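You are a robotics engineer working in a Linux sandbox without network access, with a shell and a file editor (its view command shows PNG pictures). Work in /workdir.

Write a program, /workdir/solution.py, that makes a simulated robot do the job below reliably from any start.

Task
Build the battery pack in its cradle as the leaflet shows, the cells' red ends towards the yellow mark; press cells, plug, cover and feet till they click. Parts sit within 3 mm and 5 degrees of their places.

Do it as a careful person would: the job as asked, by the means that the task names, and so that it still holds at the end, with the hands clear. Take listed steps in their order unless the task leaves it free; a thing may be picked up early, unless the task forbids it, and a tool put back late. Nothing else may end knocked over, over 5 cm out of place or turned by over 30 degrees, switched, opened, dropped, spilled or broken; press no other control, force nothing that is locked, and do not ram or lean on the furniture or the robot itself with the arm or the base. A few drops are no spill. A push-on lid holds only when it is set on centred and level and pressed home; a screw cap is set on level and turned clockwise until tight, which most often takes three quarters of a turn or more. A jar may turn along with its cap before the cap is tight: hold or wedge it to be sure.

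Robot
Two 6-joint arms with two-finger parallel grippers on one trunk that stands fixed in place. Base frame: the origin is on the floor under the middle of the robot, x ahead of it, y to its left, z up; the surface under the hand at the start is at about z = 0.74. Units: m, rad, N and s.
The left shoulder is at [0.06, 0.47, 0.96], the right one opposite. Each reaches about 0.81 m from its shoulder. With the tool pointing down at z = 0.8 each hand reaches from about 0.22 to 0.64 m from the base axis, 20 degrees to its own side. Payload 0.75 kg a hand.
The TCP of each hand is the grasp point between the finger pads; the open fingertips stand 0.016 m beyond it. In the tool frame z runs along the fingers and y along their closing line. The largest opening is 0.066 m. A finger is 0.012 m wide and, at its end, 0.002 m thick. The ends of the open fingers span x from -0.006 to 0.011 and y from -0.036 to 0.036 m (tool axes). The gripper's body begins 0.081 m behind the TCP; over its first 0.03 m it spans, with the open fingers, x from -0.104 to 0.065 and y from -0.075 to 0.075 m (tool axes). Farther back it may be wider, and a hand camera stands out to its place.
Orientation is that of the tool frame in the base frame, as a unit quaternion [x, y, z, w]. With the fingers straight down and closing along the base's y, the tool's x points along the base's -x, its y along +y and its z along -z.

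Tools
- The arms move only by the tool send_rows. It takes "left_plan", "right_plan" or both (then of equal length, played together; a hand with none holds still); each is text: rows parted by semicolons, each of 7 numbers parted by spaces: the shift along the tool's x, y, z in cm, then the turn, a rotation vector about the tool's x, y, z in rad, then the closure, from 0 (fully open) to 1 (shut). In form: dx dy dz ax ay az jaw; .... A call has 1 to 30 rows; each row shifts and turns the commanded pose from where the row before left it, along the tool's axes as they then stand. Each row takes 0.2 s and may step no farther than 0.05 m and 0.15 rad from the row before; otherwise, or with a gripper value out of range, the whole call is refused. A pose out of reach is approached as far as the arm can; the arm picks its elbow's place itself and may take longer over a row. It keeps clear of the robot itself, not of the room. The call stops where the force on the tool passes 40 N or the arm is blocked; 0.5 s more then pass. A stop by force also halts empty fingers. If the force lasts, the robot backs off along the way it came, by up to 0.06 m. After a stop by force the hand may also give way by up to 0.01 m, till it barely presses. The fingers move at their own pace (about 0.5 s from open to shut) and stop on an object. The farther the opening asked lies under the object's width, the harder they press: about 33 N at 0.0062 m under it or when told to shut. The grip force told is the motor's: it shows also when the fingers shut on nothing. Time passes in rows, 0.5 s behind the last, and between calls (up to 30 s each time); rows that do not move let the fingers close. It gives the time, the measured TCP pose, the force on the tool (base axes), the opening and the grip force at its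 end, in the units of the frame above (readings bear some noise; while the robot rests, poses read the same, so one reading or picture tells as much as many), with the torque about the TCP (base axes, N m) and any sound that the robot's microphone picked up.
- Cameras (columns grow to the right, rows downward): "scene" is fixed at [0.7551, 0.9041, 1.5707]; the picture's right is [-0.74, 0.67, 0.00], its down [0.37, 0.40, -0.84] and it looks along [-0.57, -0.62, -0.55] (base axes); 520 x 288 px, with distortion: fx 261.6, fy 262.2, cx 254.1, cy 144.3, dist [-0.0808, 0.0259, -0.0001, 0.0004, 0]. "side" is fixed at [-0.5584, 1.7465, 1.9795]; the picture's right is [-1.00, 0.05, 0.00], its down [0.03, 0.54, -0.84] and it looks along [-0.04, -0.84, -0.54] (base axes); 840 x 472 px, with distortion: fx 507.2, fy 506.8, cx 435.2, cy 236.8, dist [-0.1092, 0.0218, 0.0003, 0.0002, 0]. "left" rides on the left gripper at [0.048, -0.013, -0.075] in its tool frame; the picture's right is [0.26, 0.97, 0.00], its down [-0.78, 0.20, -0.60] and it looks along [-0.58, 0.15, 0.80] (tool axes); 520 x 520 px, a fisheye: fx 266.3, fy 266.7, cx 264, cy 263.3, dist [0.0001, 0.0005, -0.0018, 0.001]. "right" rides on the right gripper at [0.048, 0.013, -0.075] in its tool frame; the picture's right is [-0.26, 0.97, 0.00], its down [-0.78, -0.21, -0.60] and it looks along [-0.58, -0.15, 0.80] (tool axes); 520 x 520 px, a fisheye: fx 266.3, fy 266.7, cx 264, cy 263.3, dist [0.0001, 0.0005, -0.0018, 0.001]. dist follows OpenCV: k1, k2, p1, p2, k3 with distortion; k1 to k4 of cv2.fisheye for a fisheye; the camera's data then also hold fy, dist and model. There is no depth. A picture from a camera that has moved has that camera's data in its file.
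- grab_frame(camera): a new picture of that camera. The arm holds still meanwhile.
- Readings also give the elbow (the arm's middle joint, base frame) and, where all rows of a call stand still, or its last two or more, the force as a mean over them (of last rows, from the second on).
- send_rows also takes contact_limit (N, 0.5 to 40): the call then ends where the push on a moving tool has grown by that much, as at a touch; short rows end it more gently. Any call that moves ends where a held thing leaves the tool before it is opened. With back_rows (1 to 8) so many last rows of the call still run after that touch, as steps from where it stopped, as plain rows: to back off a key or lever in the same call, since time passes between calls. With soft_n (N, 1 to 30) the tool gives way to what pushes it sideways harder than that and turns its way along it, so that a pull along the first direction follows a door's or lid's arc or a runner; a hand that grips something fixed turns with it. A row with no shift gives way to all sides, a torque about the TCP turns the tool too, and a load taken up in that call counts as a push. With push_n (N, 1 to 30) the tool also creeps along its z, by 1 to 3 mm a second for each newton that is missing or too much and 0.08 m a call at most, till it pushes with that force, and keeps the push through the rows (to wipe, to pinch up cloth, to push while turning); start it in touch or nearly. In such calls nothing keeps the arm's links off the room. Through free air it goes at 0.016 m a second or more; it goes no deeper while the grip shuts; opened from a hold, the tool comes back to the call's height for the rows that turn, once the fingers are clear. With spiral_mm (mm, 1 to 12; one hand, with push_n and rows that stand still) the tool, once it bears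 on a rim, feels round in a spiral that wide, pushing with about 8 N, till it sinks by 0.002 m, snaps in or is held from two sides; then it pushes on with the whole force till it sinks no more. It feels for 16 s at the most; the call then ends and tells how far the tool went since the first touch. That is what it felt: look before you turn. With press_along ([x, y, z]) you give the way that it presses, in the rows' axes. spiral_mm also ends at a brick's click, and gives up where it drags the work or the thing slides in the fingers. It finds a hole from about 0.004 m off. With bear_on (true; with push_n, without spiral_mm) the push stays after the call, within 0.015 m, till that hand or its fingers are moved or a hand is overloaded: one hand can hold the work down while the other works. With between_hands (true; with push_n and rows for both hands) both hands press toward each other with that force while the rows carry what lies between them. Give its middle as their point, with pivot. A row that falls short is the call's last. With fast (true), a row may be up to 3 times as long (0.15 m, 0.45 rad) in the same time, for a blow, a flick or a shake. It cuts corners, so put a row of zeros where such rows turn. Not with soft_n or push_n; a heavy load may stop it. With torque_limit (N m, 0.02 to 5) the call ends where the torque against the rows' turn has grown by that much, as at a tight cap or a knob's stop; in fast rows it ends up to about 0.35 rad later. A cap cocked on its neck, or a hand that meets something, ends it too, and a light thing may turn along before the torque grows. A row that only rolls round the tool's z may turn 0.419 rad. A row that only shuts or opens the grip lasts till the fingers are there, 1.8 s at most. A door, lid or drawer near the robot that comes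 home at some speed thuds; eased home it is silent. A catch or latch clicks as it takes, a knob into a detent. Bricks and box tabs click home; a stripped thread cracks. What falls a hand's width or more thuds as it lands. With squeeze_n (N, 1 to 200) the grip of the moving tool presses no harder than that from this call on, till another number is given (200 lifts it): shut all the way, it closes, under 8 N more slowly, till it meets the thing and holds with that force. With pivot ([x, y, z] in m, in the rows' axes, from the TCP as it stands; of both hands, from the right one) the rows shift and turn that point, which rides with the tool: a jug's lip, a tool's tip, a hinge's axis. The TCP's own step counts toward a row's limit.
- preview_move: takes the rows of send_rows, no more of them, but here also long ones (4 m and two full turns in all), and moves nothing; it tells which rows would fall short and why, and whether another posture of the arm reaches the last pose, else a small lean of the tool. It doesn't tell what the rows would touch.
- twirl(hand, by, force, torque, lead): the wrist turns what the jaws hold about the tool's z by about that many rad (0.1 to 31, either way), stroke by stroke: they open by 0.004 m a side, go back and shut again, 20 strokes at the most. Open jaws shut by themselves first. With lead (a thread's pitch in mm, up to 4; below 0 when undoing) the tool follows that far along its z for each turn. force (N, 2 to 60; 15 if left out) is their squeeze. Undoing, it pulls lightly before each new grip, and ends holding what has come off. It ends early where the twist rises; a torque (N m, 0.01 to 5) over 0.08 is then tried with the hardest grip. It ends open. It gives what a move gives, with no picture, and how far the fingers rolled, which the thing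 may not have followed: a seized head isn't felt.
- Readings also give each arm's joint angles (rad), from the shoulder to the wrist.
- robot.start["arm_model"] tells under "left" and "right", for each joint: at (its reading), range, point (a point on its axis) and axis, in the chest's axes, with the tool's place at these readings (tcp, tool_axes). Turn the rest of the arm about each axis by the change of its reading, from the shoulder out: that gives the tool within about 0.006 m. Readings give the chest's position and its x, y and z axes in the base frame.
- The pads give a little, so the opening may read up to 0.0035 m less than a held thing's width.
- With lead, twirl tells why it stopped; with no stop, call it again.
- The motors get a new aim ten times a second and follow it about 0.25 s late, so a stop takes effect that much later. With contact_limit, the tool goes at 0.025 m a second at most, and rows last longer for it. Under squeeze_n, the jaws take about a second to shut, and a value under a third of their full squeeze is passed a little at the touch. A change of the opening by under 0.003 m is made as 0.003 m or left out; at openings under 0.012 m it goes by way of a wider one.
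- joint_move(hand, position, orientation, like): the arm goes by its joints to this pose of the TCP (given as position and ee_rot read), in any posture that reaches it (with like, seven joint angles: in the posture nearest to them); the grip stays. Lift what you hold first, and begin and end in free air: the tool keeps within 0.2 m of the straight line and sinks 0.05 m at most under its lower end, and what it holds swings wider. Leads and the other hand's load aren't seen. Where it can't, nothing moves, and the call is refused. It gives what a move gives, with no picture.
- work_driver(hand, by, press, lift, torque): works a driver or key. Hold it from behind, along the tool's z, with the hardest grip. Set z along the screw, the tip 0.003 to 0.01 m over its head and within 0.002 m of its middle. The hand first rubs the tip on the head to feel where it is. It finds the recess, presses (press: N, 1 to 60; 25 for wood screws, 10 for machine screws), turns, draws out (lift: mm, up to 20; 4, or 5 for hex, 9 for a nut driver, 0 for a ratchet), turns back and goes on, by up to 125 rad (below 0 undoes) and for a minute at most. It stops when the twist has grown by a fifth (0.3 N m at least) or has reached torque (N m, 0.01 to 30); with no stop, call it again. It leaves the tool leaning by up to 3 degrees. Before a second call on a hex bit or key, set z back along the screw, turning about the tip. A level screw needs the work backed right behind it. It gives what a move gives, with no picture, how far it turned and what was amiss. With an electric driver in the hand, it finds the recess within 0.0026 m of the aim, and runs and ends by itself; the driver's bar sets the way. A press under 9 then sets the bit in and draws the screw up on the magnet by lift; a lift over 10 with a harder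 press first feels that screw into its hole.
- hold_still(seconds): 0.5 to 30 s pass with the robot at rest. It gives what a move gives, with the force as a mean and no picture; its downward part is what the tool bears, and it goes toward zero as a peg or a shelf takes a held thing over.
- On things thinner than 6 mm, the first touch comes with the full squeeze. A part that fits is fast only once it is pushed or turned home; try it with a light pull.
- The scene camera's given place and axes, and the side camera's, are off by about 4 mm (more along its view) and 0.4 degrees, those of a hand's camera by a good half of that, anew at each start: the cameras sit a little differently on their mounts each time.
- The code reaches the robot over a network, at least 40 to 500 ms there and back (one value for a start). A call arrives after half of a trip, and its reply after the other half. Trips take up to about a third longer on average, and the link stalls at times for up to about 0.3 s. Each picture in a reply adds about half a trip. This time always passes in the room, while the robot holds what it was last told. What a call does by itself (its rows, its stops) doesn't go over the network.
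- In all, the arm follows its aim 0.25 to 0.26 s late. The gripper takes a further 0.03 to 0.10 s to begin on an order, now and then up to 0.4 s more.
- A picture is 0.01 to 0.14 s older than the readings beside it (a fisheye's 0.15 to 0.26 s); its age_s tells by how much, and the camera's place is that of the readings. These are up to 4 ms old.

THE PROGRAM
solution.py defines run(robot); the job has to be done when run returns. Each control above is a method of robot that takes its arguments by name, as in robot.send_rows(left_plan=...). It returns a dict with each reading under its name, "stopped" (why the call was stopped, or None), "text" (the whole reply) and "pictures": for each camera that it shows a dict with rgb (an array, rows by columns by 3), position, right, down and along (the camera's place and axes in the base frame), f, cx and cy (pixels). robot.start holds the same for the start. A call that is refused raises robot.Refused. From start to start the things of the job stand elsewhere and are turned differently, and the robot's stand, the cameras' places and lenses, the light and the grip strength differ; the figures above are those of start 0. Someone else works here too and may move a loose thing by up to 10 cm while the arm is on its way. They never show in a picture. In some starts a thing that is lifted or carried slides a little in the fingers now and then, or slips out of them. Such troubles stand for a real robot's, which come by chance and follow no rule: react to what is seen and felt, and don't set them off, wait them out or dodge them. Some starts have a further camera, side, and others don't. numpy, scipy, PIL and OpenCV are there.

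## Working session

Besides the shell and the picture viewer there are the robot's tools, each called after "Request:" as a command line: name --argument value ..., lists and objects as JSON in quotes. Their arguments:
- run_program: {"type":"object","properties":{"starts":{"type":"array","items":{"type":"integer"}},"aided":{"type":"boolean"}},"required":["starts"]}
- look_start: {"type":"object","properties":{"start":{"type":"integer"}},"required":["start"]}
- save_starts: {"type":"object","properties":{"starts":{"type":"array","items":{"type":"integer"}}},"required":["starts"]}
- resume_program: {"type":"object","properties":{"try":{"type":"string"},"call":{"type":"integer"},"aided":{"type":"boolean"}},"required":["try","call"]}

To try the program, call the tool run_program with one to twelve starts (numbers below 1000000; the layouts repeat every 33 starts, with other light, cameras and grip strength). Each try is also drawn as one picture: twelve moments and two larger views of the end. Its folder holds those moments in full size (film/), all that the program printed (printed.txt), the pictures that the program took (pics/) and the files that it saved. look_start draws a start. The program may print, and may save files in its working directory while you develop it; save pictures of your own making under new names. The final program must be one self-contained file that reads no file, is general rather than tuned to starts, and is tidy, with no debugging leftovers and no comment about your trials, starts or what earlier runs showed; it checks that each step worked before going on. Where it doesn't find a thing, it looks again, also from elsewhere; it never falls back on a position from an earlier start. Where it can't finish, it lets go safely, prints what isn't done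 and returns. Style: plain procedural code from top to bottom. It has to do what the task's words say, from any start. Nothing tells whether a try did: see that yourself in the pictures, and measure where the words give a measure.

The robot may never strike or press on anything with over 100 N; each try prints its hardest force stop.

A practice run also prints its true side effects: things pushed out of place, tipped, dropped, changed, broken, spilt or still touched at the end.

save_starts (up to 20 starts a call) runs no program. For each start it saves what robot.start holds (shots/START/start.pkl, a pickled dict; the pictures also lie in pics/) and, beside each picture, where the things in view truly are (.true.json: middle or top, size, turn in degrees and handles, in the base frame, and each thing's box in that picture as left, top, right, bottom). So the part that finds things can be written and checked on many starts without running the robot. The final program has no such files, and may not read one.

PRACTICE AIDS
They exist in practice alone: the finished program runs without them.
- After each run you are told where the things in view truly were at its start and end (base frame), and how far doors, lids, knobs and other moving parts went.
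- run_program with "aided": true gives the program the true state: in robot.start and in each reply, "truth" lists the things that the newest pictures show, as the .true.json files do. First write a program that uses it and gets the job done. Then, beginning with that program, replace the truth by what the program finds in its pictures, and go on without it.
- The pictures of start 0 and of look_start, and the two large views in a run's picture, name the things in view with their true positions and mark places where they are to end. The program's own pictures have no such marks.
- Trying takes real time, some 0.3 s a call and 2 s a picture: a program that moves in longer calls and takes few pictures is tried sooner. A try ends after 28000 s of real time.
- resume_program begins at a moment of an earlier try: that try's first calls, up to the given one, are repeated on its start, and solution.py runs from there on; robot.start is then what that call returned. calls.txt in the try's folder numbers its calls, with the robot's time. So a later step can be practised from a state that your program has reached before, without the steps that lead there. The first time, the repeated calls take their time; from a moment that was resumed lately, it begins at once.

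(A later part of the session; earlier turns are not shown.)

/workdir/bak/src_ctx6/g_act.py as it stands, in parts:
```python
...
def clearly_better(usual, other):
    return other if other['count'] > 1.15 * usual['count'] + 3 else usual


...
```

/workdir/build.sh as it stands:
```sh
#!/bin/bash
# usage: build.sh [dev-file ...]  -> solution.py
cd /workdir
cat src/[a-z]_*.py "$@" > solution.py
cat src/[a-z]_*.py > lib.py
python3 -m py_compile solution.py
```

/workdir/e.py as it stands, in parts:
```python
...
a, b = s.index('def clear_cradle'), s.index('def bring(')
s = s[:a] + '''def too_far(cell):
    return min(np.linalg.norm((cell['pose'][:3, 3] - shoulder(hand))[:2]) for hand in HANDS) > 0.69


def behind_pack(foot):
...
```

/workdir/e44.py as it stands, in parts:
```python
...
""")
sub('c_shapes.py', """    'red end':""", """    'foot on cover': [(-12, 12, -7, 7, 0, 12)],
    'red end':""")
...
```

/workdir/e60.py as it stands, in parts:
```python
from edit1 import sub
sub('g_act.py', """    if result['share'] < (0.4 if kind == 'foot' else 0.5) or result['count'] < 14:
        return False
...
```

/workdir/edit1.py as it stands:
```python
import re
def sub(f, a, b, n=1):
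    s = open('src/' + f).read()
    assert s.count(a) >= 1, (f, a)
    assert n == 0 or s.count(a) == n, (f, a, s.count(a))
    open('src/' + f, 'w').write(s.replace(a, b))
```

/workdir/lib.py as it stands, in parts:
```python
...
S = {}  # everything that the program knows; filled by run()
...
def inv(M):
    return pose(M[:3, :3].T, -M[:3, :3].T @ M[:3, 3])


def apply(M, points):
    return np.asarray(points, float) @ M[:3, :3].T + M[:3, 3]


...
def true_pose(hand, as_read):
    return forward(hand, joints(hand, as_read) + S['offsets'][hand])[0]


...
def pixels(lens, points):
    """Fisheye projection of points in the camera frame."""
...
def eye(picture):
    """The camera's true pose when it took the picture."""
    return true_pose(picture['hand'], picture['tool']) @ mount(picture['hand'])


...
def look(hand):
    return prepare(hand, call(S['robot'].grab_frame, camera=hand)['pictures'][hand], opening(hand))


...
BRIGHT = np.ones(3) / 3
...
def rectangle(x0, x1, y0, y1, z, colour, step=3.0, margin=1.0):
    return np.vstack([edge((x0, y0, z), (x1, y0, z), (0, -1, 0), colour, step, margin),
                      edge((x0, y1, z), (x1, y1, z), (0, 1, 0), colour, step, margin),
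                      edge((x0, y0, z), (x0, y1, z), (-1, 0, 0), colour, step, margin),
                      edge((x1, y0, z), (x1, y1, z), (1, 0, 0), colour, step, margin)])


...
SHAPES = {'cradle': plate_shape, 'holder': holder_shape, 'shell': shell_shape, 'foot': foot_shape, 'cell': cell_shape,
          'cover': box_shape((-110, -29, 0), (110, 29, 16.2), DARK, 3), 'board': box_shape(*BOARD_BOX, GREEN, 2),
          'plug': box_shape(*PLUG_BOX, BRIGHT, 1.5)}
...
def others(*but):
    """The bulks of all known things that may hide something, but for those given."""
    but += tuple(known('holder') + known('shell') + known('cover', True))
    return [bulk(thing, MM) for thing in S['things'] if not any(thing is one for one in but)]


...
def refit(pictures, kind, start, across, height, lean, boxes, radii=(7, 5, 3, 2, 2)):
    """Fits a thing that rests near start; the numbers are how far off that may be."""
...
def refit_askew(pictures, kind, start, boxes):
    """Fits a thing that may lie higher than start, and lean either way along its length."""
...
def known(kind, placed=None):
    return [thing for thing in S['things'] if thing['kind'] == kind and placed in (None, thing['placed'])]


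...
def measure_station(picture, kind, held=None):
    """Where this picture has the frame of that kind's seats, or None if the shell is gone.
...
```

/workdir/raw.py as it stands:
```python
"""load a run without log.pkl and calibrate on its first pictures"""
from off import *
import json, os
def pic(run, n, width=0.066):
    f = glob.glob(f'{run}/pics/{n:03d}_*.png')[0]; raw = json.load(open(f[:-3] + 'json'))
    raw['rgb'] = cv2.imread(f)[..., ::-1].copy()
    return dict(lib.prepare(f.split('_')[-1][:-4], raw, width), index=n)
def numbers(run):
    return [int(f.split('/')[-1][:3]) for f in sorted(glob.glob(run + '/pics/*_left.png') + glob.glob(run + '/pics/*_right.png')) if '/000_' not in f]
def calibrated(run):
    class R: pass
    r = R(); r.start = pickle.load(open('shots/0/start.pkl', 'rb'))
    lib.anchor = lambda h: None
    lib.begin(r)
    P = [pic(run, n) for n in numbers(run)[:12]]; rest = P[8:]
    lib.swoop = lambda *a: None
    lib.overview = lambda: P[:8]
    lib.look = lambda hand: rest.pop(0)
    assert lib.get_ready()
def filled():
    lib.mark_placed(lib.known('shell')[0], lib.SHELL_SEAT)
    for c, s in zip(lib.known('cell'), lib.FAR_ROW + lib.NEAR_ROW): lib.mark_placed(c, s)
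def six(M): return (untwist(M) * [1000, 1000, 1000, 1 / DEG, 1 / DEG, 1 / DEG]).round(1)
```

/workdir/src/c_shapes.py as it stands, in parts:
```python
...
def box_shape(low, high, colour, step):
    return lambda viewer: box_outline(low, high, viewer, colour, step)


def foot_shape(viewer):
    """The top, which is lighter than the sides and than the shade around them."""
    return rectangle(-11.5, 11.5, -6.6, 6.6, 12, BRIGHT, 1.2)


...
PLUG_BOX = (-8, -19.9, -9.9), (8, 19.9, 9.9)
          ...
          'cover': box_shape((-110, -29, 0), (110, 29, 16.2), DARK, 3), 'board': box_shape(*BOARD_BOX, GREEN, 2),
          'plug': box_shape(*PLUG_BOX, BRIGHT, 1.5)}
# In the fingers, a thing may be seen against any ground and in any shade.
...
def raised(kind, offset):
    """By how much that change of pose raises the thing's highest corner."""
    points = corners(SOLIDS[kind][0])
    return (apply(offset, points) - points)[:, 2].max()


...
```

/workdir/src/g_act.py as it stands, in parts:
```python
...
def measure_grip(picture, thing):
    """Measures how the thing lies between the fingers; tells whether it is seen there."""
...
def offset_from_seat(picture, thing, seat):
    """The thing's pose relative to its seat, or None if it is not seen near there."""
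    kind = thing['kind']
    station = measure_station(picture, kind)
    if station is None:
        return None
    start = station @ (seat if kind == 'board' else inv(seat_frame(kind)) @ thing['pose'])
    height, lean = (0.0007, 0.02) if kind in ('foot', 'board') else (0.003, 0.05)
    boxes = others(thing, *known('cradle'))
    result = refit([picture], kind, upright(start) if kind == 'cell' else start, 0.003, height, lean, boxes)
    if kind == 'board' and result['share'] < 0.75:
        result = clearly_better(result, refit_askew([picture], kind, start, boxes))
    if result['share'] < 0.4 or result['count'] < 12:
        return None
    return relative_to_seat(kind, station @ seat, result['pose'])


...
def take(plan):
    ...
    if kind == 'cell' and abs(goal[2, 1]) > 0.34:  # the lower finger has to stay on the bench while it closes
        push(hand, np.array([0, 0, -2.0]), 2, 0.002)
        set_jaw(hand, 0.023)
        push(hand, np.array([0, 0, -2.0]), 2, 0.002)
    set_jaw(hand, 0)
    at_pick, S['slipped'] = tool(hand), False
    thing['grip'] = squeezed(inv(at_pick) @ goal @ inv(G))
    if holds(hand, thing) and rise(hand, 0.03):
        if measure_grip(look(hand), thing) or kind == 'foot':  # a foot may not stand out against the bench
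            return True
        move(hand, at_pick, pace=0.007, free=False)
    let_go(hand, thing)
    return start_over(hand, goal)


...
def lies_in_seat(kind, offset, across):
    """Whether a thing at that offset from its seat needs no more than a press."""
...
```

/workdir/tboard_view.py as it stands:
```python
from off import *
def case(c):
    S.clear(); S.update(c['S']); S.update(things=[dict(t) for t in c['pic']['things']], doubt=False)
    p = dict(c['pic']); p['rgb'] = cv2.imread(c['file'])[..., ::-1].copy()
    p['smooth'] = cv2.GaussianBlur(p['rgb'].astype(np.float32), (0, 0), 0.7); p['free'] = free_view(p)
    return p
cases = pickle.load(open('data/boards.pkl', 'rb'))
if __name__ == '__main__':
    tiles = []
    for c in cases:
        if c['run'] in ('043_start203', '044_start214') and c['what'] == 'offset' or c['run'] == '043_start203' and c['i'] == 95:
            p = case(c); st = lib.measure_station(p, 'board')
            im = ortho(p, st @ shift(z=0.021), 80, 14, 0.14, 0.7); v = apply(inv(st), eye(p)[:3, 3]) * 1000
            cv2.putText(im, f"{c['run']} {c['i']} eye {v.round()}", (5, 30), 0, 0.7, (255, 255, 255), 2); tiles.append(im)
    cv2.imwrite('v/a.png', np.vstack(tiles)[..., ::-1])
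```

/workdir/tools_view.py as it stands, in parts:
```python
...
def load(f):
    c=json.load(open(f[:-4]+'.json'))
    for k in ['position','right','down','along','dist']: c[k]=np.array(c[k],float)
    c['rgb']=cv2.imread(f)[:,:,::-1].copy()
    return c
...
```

```bash
cd /workdir && cat src/f_plan.py
```

```text
# ---------------------------------------------------------------- planning grasps

TIP = MM * np.array([[8.7, 0, 16.8], [0, 0, 15.4]])  # the corners of a fingertip
# Points on the hand's body, on the camera's stalk, on the bracket opposite to it and on the wrist.
BODY = MM * np.array([(x, y, z) for x in (-40, -20, 0, 20, 40) for y in np.linspace(-75, 75, 9) for z in (-78, -111)]
                     + [(x, y, z) for x in (50, 66) for y in (-26, -9, 9, 26) for z in (-64, -90)]
                     + [(x, y, z) for x, z in ((-60, -88), (-82, -81), (-104, -84), (-122, -115), (-100, -150))
                        for y in (-30, -10, 10, 30)]
                     + [(x, y, z) for x in (-40, 0, 40) for y in (-40, 0, 40) for z in (-160, -200, -235)])


def finger_points(width):
    """Points on the fingers at that opening, in the tool frame."""
    fingers = []
    for back in (0, 2, 4, 7, 10, 14, 19, 25, 32, 40, 50, 60):
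        near, far, out = 8.7 + 0.1 * back, -0.29 * back, 2 + 0.78 * back
        rim = np.array([(far, 0), (far, 2 + 0.1 * back), (near - 8, out), (near, out), (near, 0), (far, 0)])
        fingers += [(*(a + (b - a) * t), 16.3 - back) for a, b in zip(rim, rim[1:]) for t in (0, 0.33, 0.67)]
    fingers = MM * np.array(fingers) + [0, width / 2, 0]
    return np.vstack([fingers, fingers * [1, -1, 1]])


def grasp(turn, pitch, along, lowest, softness=1.0):
    """The tool in a thing's frame: turned about z and leaning between its fingers by these degrees,
    its tips so many mm along the thing and their lowest corner at that height. With a small softness (m),
    it is that corner which lies there, rather than the tips' middle."""
    R = rz(turn * DEG) @ ry(pitch * DEG) @ DOWN
    tip = TIP @ R.T
    middle = np.average(tip, 0, np.exp(-tip[:, 2] / softness))
    return pose(R, np.array([along, 0, lowest]) * MM - [*middle[:2], tip[:, 2].min()])


def grasps(turns, pitches, alongs, lowest, softness=1.0):
    return np.array([grasp(turn, pitch, along, lowest, softness)
                     for turn in turns for pitch in pitches for along in alongs])


PITCHES = range(-42, 37, 6)
GRASPS = {
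    'shell': grasps((0, 180), PITCHES, range(-75, 76, 15), 1.5),
    'cover': grasps((0, 180), PITCHES, range(-75, 76, 15), 4),
    'cell': grasps((0, 180), PITCHES, (-10, -5, 0, 5, 10), -3.2),
    'board': grasps((0, 180), PITCHES, (-30, -15, 0, 15, 30), 13),
    'plug': np.array([pose(ry(a * DEG) @ rz(turn * DEG) @ DOWN) @ shift(-0.004, 0, -0.012)
                      for a in range(-180, 180, 6) for turn in (0, 180)]
                     + [pose(ry(a * DEG) @ rz(np.pi / 2)) @ G
                        for a in (0, 90, 180, 270) for G in grasps((0, 180), PITCHES, (0,), -3)]),
    'foot': grasps((0, 180, 90, 270), PITCHES, (0,), 7),
}
SIZE = {'shell': (238, 58, 18), 'cover': (220, 58, 16), 'cell': (65, 18, 18), 'board': (124, 2, 18),
        'plug': (16, 40, 20), 'foot': (24, 14, 12)}
LEEWAY = 0.011  # by how much the fingers open beyond a thing to take it


def thickness(kind, G):
    """How thick the thing is between the fingers, for a grasp G."""
    return SIZE[kind][np.abs(G[:3, 1]).argmax()] * MM


def widened(heights, size):
    return cv2.dilate(heights, cv2.getStructuringElement(cv2.MORPH_ELLIPSE, (size, size)))


def terrain(*but):
    """The height map, widened a little and a lot."""
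    heights = height_map(*but)
    return [widened(heights, size) for size in (3, 9, 25)]


def sinking(heights, poses, points):
    """For each pose, how deep the lowest of its points lies under the map."""
    moved = (points @ poses[:, :3, :3].transpose(0, 2, 1) + poses[:, None, :3, 3] - MAP[0, 0]).astype(np.float32)
    u, v = (np.clip(moved[..., i] / MM + 0.5, 0, heights.shape[1 - i] - 1).astype(int) for i in (0, 1))
    return (heights[v, u] - moved[..., 2]).max(1)


def reach_cost(hand, poses, spare=0.003):
    """Infinite for poses with less slack than spare; grows with the tool's lean, a flat view and towards the limits."""
    wrist, room = wrist_of(hand, poses), slack(hand, poses)
    distance = np.linalg.norm(wrist, axis=1)
    heading = np.arctan2(wrist[:, 1], wrist[:, 0])
    dip = np.arctan2(-wrist[:, 2], np.hypot(wrist[:, 0], wrist[:, 1]))
    dip += np.arccos(np.clip(distance / (UPPER_ARM + FOREARM), 0, 1))
    forearm = np.stack([np.cos(heading) * np.cos(dip), np.sin(heading) * np.cos(dip), -np.sin(dip)], 1)
    local = np.einsum('nij,ni->nj', poses[:, :3, :3], forearm)
    roll = np.abs(np.arctan2(local[:, 1], -local[:, 0]))
    lean = np.arccos(np.clip(-poses[:, 2, 2], -1, 1))
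    cost = 0.6 * (lean / (30 * DEG)) ** 2 + np.clip((0.016 - room) / 0.009, 0, None) ** 2
    cost += np.clip((0.003 - room) / 0.0015, 0, None) ** 2 + np.clip((roll - 2.5) / 0.3, 0, None) ** 2
    cost += np.clip((np.abs(poses[:, 2, 1]) - np.sin(37 * DEG)) / 0.02, 0, None) ** 2  # one finger far under the other
    cost += np.clip((np.arccos(-poses[:, 2, :3] @ MOUNT[hand][:3, 2]) - 45 * DEG) / (16 * DEG), 0, None) ** 2
    good = (room > spare) & (distance > 0.24) & (local[:, 2] < 0.88) & (roll < 2.8) & (lean < 50 * DEG)
    doubtful = good & (poses[:, 0, 3] < TRUNK[0] + 0.24)
    body = BODY @ poses[doubtful][:, :3:2, :3].transpose(0, 2, 1) + poses[doubtful][:, None, :3:2, 3]
    good[doubtful] = ~(body < TRUNK).all(2).any(1)
    return np.where(good, cost, np.inf)


def touch_cost(maps, poses, width):
    """Grows with how near the gripper, at that opening, comes to anything."""
    fingers = finger_points(min(width, WIDEST))
    deep = lambda heights, points, margin, most: np.clip((sinking(heights, poses, points) + margin) / MM, 0, most)
    return (0.8 * deep(maps[0], fingers, 0, 15) + 0.15 * deep(maps[1], fingers, 0, 15)
            + 0.4 * deep(maps[1], BODY, 0.004, 30) + 0.08 * deep(maps[2], BODY, 0.015, 30))


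def variants(kind, X, rolls, either_way):
    """The poses that stand for the same place."""
    if kind == 'cell':
        return [X @ pose(rx(roll * DEG)) for roll in rolls]
    return [X, X @ pose(rz(np.pi))] if either_way and kind in ('cover', 'board', 'foot') else [X]


def stand_costs(hand, kind, places, maps, leeway, spare=0.003):
    """For each grasp, the least cost of holding the thing at one of the places, and which place that is."""
    G = GRASPS[kind]
    poses = (np.array(places)[:, None] @ G).reshape(-1, 4, 4)
    cost = reach_cost(hand, poses, spare)
    widths = np.tile([thickness(kind, g) for g in G], len(places)) if maps else []
    for width in np.unique(widths):
        chosen = np.isfinite(cost) & (widths == width)
        if chosen.any():
            cost[chosen] += touch_cost(maps, poses[chosen], width + leeway)
    cost = cost.reshape(len(places), -1)
    return cost.min(0), cost.argmin(0)


PICK_ROLLS = (0, -12, 12, -24, 24, -32, 32, -38, 38, -40, 40, -43, 43)
SEAT_ROLLS = (0, -7, 7, -14, 14, -21, 21)


def pick_costs(kind, X, maps):
    """For each hand: the cost of each grasp on a thing at X, and the thing's pose that goes with it."""
    tips = (GRASPS[kind] @ [*TIP.mean(0), 1])[:, 0]
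    off_centre = (tips / {'cell': 0.022, 'shell': 0.036 / np.sqrt(1 + len(known('cell', True)))}.get(kind, 0.045)) ** 2
    picks, places = {}, np.array(variants(kind, X, PICK_ROLLS, False))
    if kind == 'cell':  # the bench stops the lower finger early; the upper one rolls the cell towards it
        places = np.array([shift(*X[:3, 1] * -0.006 * np.sin(roll * DEG)) @ V for roll, V in zip(PICK_ROLLS, places)])
    if kind == 'shell' and X[2, 3] > TABLE + 0.003:  # no bench keeps the fingertips from reaching under it
        places = shift(z=0.002) @ places
    for hand in HANDS:
        cost, which = stand_costs(hand, kind, places, maps, LEEWAY, -0.001 if kind == 'cell' else 0.003)
        picks[hand] = cost + off_centre, places[which]
    for hand, failed in S['failed']:
        alike = np.abs(picks[hand][1] @ GRASPS[kind] - failed) @ [0.02, 0.02, 0.02, 1] < 0.015
        picks[hand][0][alike.all(1)] += 3
    return picks


def put_costs(kind, places, maps, weight=1.0):
    costs = {hand: stand_costs(hand, kind, places, maps, 0.003) for hand in HANDS}
    return {hand: (weight * cost, np.array(places)[which]) for hand, (cost, which) in costs.items()}


def best_move(kind, picks, puts):
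    """The cheapest way to take a thing from one place to the other with one grasp."""
    hand = min(HANDS, key=lambda hand: (picks[hand][0] + puts[hand][0]).min())
    total = picks[hand][0] + puts[hand][0]
    i = total.argmin()
    return {'cost': total[i], 'hand': hand, 'grasp': GRASPS[kind][i], 'from': picks[hand][1][i], 'to': puts[hand][1][i]}


def resting(kind, X, x, y, yaw):
    """The pose of a thing that lies like X, at that spot on the bench."""
    R = rz(yaw - yaw_of(X @ pose(rz(np.pi / 2)))) @ X[:3, :3] if kind == 'plug' else rz(yaw)
    low = 0.009 if kind == 'cell' else -(corners(SOLIDS[kind][0]) @ R.T)[:, 2].min()
    return pose(R, (x, y, TABLE + low))


def free_places(kind, heights):
    """Some hundred places on the bare bench with room for the thing and the fingers: (x, y, yaw, room) each."""
    room = cv2.distanceTransform(np.uint8(S['bare'] & (heights < MM)), cv2.DIST_L2, 3) * MM
    length, width = np.array(SIZE[kind][1::-1] if kind == 'plug' else SIZE[kind][:2]) * MM
    spots = MAP[::15, ::15].reshape(-1, 3)
    spots = spots[(np.hypot(spots[:, 0] - 0.06, np.abs(spots[:, 1]) - 0.47) < 0.66) & (room[::15, ::15].ravel() > 0.03)]
    places = []
    for yaw in np.arange(0, 360, 15) * DEG:
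        spine = np.linspace(-1, 1, 9)[:, None] * (length - width) / 2 * rz(yaw + np.pi / 2 * (kind == 'plug'))[:2, 0]
        least = sample(room, (spots[:, None, :2] + spine - MAP[0, 0, :2]) / MM).min(1) - width / 2
        places += [(x, y, yaw, margin) for (x, y, _), margin in zip(spots, least)
                   if margin > (0.004 if kind in LARGE else 0.022)]
    return np.random.default_rng(len(S['failed'])).permutation(places)[:700]


def plug_turns(kind, X):
    """The turns about its length that bring a plug one quarter nearer to standing."""
    angle = np.arctan2(X[2, 0], X[2, 2])
    if kind != 'plug' or abs(angle) < 45 * DEG:
        return []
    return [np.sign(angle) * np.pi / 2] if abs(angle) < 135 * DEG else [np.pi / 2, -np.pi / 2]


def onward_cost(kind, rest, seat_puts, maps):
    """What it costs to bring a thing on from the bench."""
    picks = pick_costs(kind, rest, maps)
    costs = [picks[hand][0][(rest @ pose(ry(turn)) @ GRASPS[kind])[:, 2, 2] < -np.cos(56 * DEG)].min()
             for turn in plug_turns(kind, rest) for hand in HANDS]
    return min(costs) + 10 if costs else best_move(kind, picks, seat_puts)['cost']


def crowding(X):
    """From 0 to 1: how much a thing at X takes of the room that the shell needs to be turned on the bench."""
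    return max([1 - np.linalg.norm((shell['pose'] - X)[:2, 3]) / 0.22 for shell in known('shell', False)] + [0])


def plan_detour(thing, picks, seat_puts, maps, turn):
    """The cheapest move to a spot on the bench, from where the thing goes on; a plug is turned on the way."""
    kind, X = thing['kind'], thing['pose'] @ pose(ry(turn))

    def judge(rest, room, maps):
        places = variants(kind, rest, (0, -12, 12, -24, 24), False)
        if turn:  # set down on its edge, a plug falls the last bit by itself
            places = [resting(kind, rest @ pose(ry(-0.2 * turn)), *rest[:2, 3], yaw_of(rest @ pose(rz(np.pi / 2))))]
        first = best_move(kind, picks, put_costs(kind, places, maps))
        then = min(onward_cost(kind, rest, seat_puts, maps), 40) if np.isfinite(first['cost']) else 0
        way = np.linalg.norm(rest[:2, 3] - X[:2, 3]) + 0.5 * np.linalg.norm(rest[:2, 3] - S['cradle'][:2, 3])
        cost = first['cost'] + then + 2 * way + 0.03 / room + 6 * crowding(rest) * (kind != 'shell')
        return dict(first, cost=cost, rest=rest, room=room, spot=True)

    rough = [judge(resting(kind, X, x, y, yaw), room, None) for x, y, yaw, room in free_places(kind, maps[0])]
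    fine = [judge(plan['rest'], plan['room'], maps) for plan in sorted(rough, key=lambda plan: plan['cost'])[:25]]
    return min(fine, key=lambda plan: plan['cost'], default={'cost': np.inf})


def plan_seating(things, seats, park=False):
    """The best next move that brings one of the things towards one of the seats, or off the cradle."""
    kind = things[0]['kind']
    maps = terrain(*filter(in_the_way, things))
    weight = 2.5 if kind == 'shell' else 1.5
    puts = [put_costs(kind, variants(kind, seat, SEAT_ROLLS, True), maps, weight) for seat in seats]
    plans, starts = [], []
    for thing in things:
        picks = pick_costs(kind, thing['pose'], terrain(thing))
        starts.append((min(picks[hand][0].min() for hand in HANDS), thing, picks))
        if not park:
            plans += [dict(best_move(kind, picks, put), thing=thing, seat=i, spot=False) for i, put in enumerate(puts)]
    ease = [min(put[hand][0].min() for hand in HANDS) for put in puts]
    best = min(plans, key=lambda plan: plan['cost'] - ease[plan['seat']],
               default={'cost': np.inf, 'seat': 0, 'spot': False})
    if best['cost'] - ease[best['seat']] > 5:
        _, thing, picks = min(starts, key=lambda start: start[0])
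        for turn in plug_turns(kind, thing['pose']) + [0.0]:
            if turn or best['cost'] > 12 or not best['spot']:
                detour = plan_detour(thing, picks, puts[best['seat']], terrain(thing), turn)
                if detour['cost'] + 2 < best['cost']:
                    best = dict(detour, thing=thing, seat=best['seat'])
    return best


def cheapest(options, maps, width):
    """Of the poses for each hand, the hand and pose that cost least, with that cost."""
    best = (np.inf, None, None)
    for hand, poses in options.items():
        if len(poses):
            cost = reach_cost(hand, np.array(poses)) + touch_cost(maps, np.array(poses), width)
            best = min(best, (cost.min(), hand, poses[cost.argmin()]), key=lambda option: option[0])
    return best


# ---------------------------------------------------------------- the seats, in the shell's frame

FAR_ROW = [shift(x, 0.0145, 0.0127) for x in (-0.07, 0, 0.07)]
NEAR_ROW = [shift(x, -0.0145, 0.0127) for x in (-0.07, 0, 0.07)]
BOARD_SEAT = shift(z=0.003)
PLUG_SEAT = shift(0.1195, 0, 0.0135)
COVER_SEAT = shift(z=0.008)
FOOT_SEATS = [COVER_SEAT @ shift(x, 0, 0.0162) for x in (-0.078, 0.078)]
SHELL_SEAT = shift(-0.009)  # in the cradle's frame


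def in_the_way(thing):
    """Whether a loose thing lies where the shell has to go."""
    spine = np.linspace(-1, 1, 9)[:, None] * [SOLIDS[thing['kind']][0][1] * MM, 0, 0]
    line = apply(inv(S['cradle']) @ thing['pose'], spine)
    return (np.abs(line[:, :2]) < (0.135, 0.05)).all(1).any()
```

```bash
cd /workdir; cat dev/boardtest.py dev/exp153.py | head -70; ls -d runs/*start153
```

```text
def run(robot):
    np.set_printoptions(precision=1, suppress=True)
    restore(robot); hand = 'left'
    board, = known('board'); seat = seat_frame('board') @ BOARD_SEAT
    def truth():
        t = robot.grab_frame(camera='left').get('truth') or []
        return [([int(round(1000 * v)) for v in x['centre']], x['tilt']) for x in (t['things'] if isinstance(t, dict) else t) if 'protection' in x['name']]
    off = lambda: ((tool(hand) @ board['grip'] - seat)[:3, 3] * 1000).round(1).tolist()
    home = tool(hand)
    for i in range(14):
        press(hand, (3, 8), S['clicks'])
        a = off(), truth()
        relax(hand)
        settle(hand, shift(z=0.0058) @ (seat if seat[:3, 0] @ (home @ board['grip'])[:3, 0] > 0 else seat @ pose(rz(np.pi))) @ inv(board['grip']), 0.003, 0.0016, free=False)
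        a = a, off(), truth()
        set_jaw(hand, 0.006)
        b = off(), round(opening(hand) * 1000, 1), truth()
        rise(hand, 0.02)
        c = truth()
        print(i, a, '|', b, '|', c)
        if not c or abs(c[0][0][2] - 758) > 1: break
        set_jaw(hand, 0.005)
        settle(hand, shift(z=0.01) @ home, 0.001, 0.003)
        settle(hand, shift(z=0.0005) @ home, 0.003, 0.0013, 0.006, False)
        set_jaw(hand, 0)
        board['grip'] = squeezed(inv(tool(hand)) @ (seat if seat[:3, 0] @ (home @ board['grip'])[:3, 0] > 0 else seat @ pose(rz(np.pi))))

def run(robot):
    restore(robot)
    print(install('shell', [SHELL_SEAT]))
runs/035_start153
runs/036_start153
runs/037_start153
runs/038_start153
```

```bash
cd /workdir && cat > tboard_held.py <<'EOF'
from tboard_view import *
from raw import six, pic
tiles = []
for c in cases:
    if c['what'] == 'grip':
        p = case(c); board = lib.known('board')[0]; print(c['run'], c['i'], c['text'], six(board['grip']))
        X = lib.true_pose(p['hand'], p['tool']) @ board['grip']
        im = cv2.resize(p['rgb'], None, fx=2, fy=2, interpolation=cv2.INTER_CUBIC)
        o = lib.SHAPES['board'](apply(inv(X), eye(p)[:3, 3]))
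        for u, v in lib.pixels(p, apply(inv(eye(p)) @ X, o[:, :3])): cv2.circle(im, (int(2 * u + .5), int(2 * v + .5)), 1, (255, 0, 255), -1)
        tiles.append(im[:, 250:800])
p = pic('runs/046_start239', 395)
tiles.append(cv2.resize(p['rgb'], None, fx=2, fy=2, interpolation=cv2.INTER_CUBIC)[:, 250:800])
cv2.imwrite('v/a.png', np.hstack(tiles)[..., ::-1])
EOF
timeout 100 ./py tboard_held.py
```

```text
044_start214 79 False [0. 0. 0. 0. 0. 0.] [(13, 0.23), (17, 0.29), (20, 0.36)] w 2.9 [  -2.9   -0.    36.3    0.  -161.6   -0. ]
```

View /workdir/v/a.png

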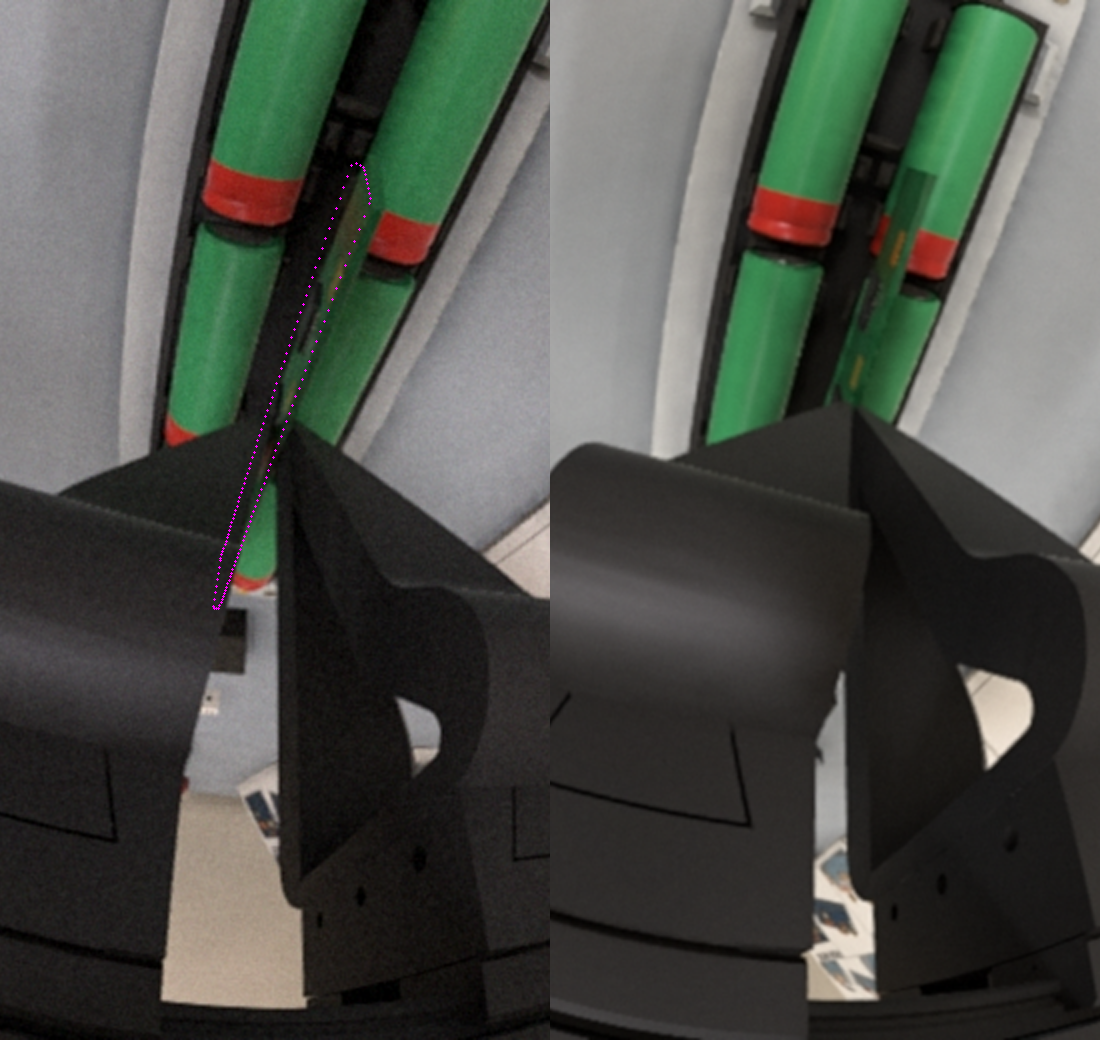

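```bash
cd /workdir && cp -r src bak/src_046 && cat > e61.py <<'EOF'
from edit1 import sub
sub('c_shapes.py', '''def foot_shape(viewer):''', '''def board_top_shape(viewer):
    return rectangle(-61.6, 61.6, -0.85, 0.85, 18, BRIGHT, 2, 0.4)


def foot_shape(viewer):''')
sub('c_shapes.py', """          'plug': box_shape(*PLUG_BOX, BRIGHT, 1.5)}""", """          'board top': board_top_shape, 'plug': box_shape(*PLUG_BOX, BRIGHT, 1.5)}""")
sub('g_act.py', """    if kind == 'board' and result['share'] < 0.75:
        result = clearly_better(result, refit_askew([picture], kind, start, boxes))
""", """    if kind == 'board' and result['share'] < 0.75:  # the cells may hide all but its top
        result = clearly_better(result, refit([picture], 'board top', start, 0.003, height, lean, boxes))
""")
sub('g_act.py', """        if measure_grip(look(hand), thing) or kind == 'foot':  # a foot may not stand out against the bench
""", """        if measure_grip(look(hand), thing) or kind in ('foot', 'board'):  # these may not stand out against the ground
""")
EOF
./py e61.py && ./build.sh && cat > tboard_new.py <<'EOF'
from tboard_view import *
from raw import six, pic
_fit = lib.fit; F = []
def fit(*a, **k):
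    r = _fit(*a, **k); F.append(r); return r
lib.fit = fit
rows = []
def test(p, name):
    F.clear()
    o = lib.offset_from_seat(p, lib.known('board')[0], lib.BOARD_SEAT)
    ok = o is not None and lib.lies_in_seat('board', o, 0.0027)
    if o is not None: rows.append(np.r_[six(o), lib.raised('board', o) * 1000])
    if not ok or abs(o[0, 3]) > 0.0015 or name.startswith('239'): print(name, ok, None if o is None else (six(o), round(lib.raised('board', o) * 1000, 1)), [(f['count'], round(f['share'], 2), six(inv(F[-1]['pose']) @ f['pose'])[0]) for f in F[2:]])
for c in cases:
    if c['what'] == 'offset': test(case(c), f"{c['run'][4:]} {c['i']}")
S.clear(); S.update(pickle.load(open('data/S239.pkl', 'rb')))
for n in (384, 387, 389, 417, 420, 432, 434): test(pic('runs/046_start239', n), f'239 {n}')
np.set_printoptions(suppress=True, precision=1, linewidth=200)
print(np.percentile(rows, [0, 2, 50, 98, 100], axis=0))
EOF
timeout 250 ./py tboard_new.py
```

```text
start147 93 True (array([-1.6,  1.3, -0. ,  3.1,  0.2,  0. ]), np.float64(0.2)) [(139, np.float64(0.98), np.float64(0.0))]
start150 81 True (array([-1.6, -0.2,  0.1,  0. , -0.1, -0.1]), np.float64(0.2)) [(137, np.float64(0.96), np.float64(0.0))]
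start170 81 True (array([ 2.6,  1.1, -0. ,  2.3,  0.3,  0.4]), np.float64(0.3)) [(129, np.float64(0.91), np.float64(0.0))]
start204 83 True (array([-1.9,  0.5, -0.1,  1.6, -0.2,  0. ]), np.float64(0.2)) [(137, np.float64(0.96), np.float64(0.0))]
start214 76 False (array([ 4.1,  0.8,  0. ,  1.4, -0. ,  0.4]), np.float64(0.1)) [(120, np.float64(0.85), np.float64(0.0))]
start217 108 True (array([ 2.4,  1.4,  0. ,  2.6,  0.1, -0.2]), np.float64(0.1)) [(113, np.float64(0.8), np.float64(0.0))]
start220 86 True (array([ 1.5,  0.7, -0. ,  1.8, -0.1, -0. ]), np.float64(0.1)) [(138, np.float64(0.97), np.float64(0.0))]
239 384 True (array([-0. , -0.1,  0.3,  0.1, -0.6, -0. ]), np.float64(1.0)) [(81, np.float64(0.57), np.float64(-0.1)), (114, np.float64(0.9), np.float64(0.0))]
239 387 True (array([-0.4, -0.1,  0.2,  0.1, -0.3,  0. ]), np.float64(0.5)) [(76, np.float64(0.54), np.float64(-0.4)), (118, np.float64(0.94), np.float64(0.0))]
239 389 True (array([-0.2, -0.2,  0.3,  0.1, -0.5, -0.1]), np.float64(0.8)) [(81, np.float64(0.57), np.float64(-0.3)), (122, np.float64(0.97), np.float64(0.0))]
239 417 False None [(28, np.float64(0.2), np.float64(0.8)), (35, np.float64(0.28), np.float64(0.0))]
239 420 False None [(20, np.float64(0.14), np.float64(0.0)), (28, np.float64(0.22), np.float64(0.0))]
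239 432 True (array([-0.9,  1.4, -0. , -0.1,  0.1, -0.2]), np.float64(0.1)) [(23, np.float64(0.16), np.float64(1.4)), (59, np.float64(0.47), np.float64(0.0))]
239 434 False None [(27, np.float64(0.19), np.float64(0.2)), (27, np.float64(0.21), np.float64(0.0))]
[[-1.9 -2.  -0.1 -4.2 -0.8 -0.6 -0. ]
 [-1.6 -1.7 -0.1 -3.7 -0.6 -0.2  0. ]
 [-0.2  0.7  0.   1.5 -0.   0.   0.2]
 [ 2.5  1.5  0.3  3.6  0.6  0.3  1. ]
 [ 4.1  1.6  0.3  3.9  0.7  0.4  1.1]]
```

```bash
cd /workdir && cat > tboard_top2.py <<'EOF'
from tboard_view import *
from raw import six, pic
rows = []
def test(p, name):
    board = lib.known('board')[0]
    st = lib.measure_station(p, 'board'); start = st @ lib.BOARD_SEAT
    boxes = lib.others(board, *lib.known('cradle'))
    a, b = (lib.refit([p], k, start, 0.003, 0.0007, 0.02, boxes) for k in ('board', 'board top'))
    oa, ob = six(inv(start) @ a['pose']), six(inv(start) @ b['pose'])
    rows.append([oa[0], a['share'], *ob, b['share']])
    if abs(oa[0] - ob[0]) > 1.2 or abs(ob[0]) > 1.3 or b['share'] < 0.8 or '214' in name or '203' in name: print(name, (apply(inv(st), eye(p)[:3, 3]) * 1000).round(), oa[0], round(a['share'], 2), ob, round(b['share'], 2))
for c in cases:
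    if c['what'] != 'grip': test(case(c), f"{c['run'][4:]} {c['i']} {c['what']}")
np.set_printoptions(suppress=True, precision=2, linewidth=200)
print(np.percentile(rows, [0, 2, 50, 98, 100], axis=0))
EOF
timeout 250 ./py tboard_top2.py
```

```text
start125 86 offset [-45. -14. 161.] -1.2 0.92 [-0.7  0.2  0.   0.  -0.   0.1] 0.61
start150 81 offset [-31.  11. 171.] -1.6 0.96 [-0.3 -0.   0.  -0.   0.  -0.1] 0.74
start170 81 offset [ 79. -12. 154.] 2.6 0.91 [-0.   0.2  0.1  0.  -0.   0.4] 0.75
start190 86 offset [ 75. -13. 151.] -1.4 0.99 [-0.  -0.   0.2  0.   0.5 -0.1] 0.93
start175 89 offset [ 40.  13. 155.] 1.1 0.9 [-0.7 -0.   0.4 -0.1  0.4 -0.1] 0.93
start181 76 offset [-81. -11. 133.] -0.7 0.79 [-1.8 -0.5 -0.   0.  -0.2 -0.4] 0.9
start183 88 offset [-33.  12. 164.] -1.5 0.94 [ 0.1 -0.4  0.1 -0.   0.  -0.1] 0.71
start203 94 offset [-42.  15. 159.] -0.4 0.61 [-0.  -0.2  0.3 -0.  -0.5 -0.1] 0.98
start203 95 track [ 50.  -8. 171.] 0.2 0.98 [-0.2  0.   0.3  0.   0.4 -0.1] 0.88
start203 106 track [-27.  26. 172.] -0.1 0.56 [-0.4 -0.2  0.1 -0.1 -0.1 -0.1] 0.98
start203 107 track [-26.  25. 139.] -0.3 0.54 [-0.5 -0.2  0.1  0.  -0.2 -0.1] 0.98
start203 118 offset [ 24.  20. 164.] 0.0 0.53 [-0.1 -0.2  0.1 -0.1  0.1 -0.1] 0.98
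start204 83 offset [ 87.  -8. 137.] -1.9 0.96 [-0.1 -0.2  0.2  0.   0.3  0. ] 0.82
start205 132 offset [ 69. -13. 158.] 1.3 0.98 [ 1.6 -0.3  0.2  0.   0.5  0.1] 0.9
start214 76 offset [-90. -11. 149.] 4.1 0.85 [ 1.5  0.3  0.2  0.  -0.3  0.4] 0.84
start214 77 track [-80. -14. 149.] 3.2 0.82 [-0.3  0.3  0.1  0.  -0.2  0.3] 0.89
start214 78 track [-81. -14. 117.] 3.4 0.55 [ 1.3  0.5  0.2  0.  -0.4  0.1] 0.89
start214 90 offset [ 15.  -8. 160.] 0.5 0.98 [ 0.3 -0.   0.1  0.   0.1  0.2] 0.83
start217 108 offset [ 61. -16. 158.] 2.4 0.8 [ 1.1  0.5  0.   0.  -0.  -0.1] 0.88
start223 102 offset [ 81. -13. 149.] -1.3 0.96 [ 0.1 -0.1  0.2  0.   0.8  0.2] 0.97
start224 97 offset [-46. -16. 156.] -1.2 0.94 [-0.4  0.1  0.1  0.  -0.1  0.1] 0.68
[[-1.9   0.53 -1.8  -0.7  -0.1  -0.1  -0.7  -0.7   0.61]
 [-1.6   0.55 -1.06 -0.5   0.   -0.1  -0.7  -0.26  0.7 ]
 [-0.2   0.96 -0.1   0.    0.2   0.   -0.1   0.    0.89]
 [ 3.26  1.    1.36  0.43  0.33  0.1   0.6   0.33  0.98]
 [ 4.1   1.    1.6   0.5   0.4   0.1   0.8   0.4   1.  ]]
```

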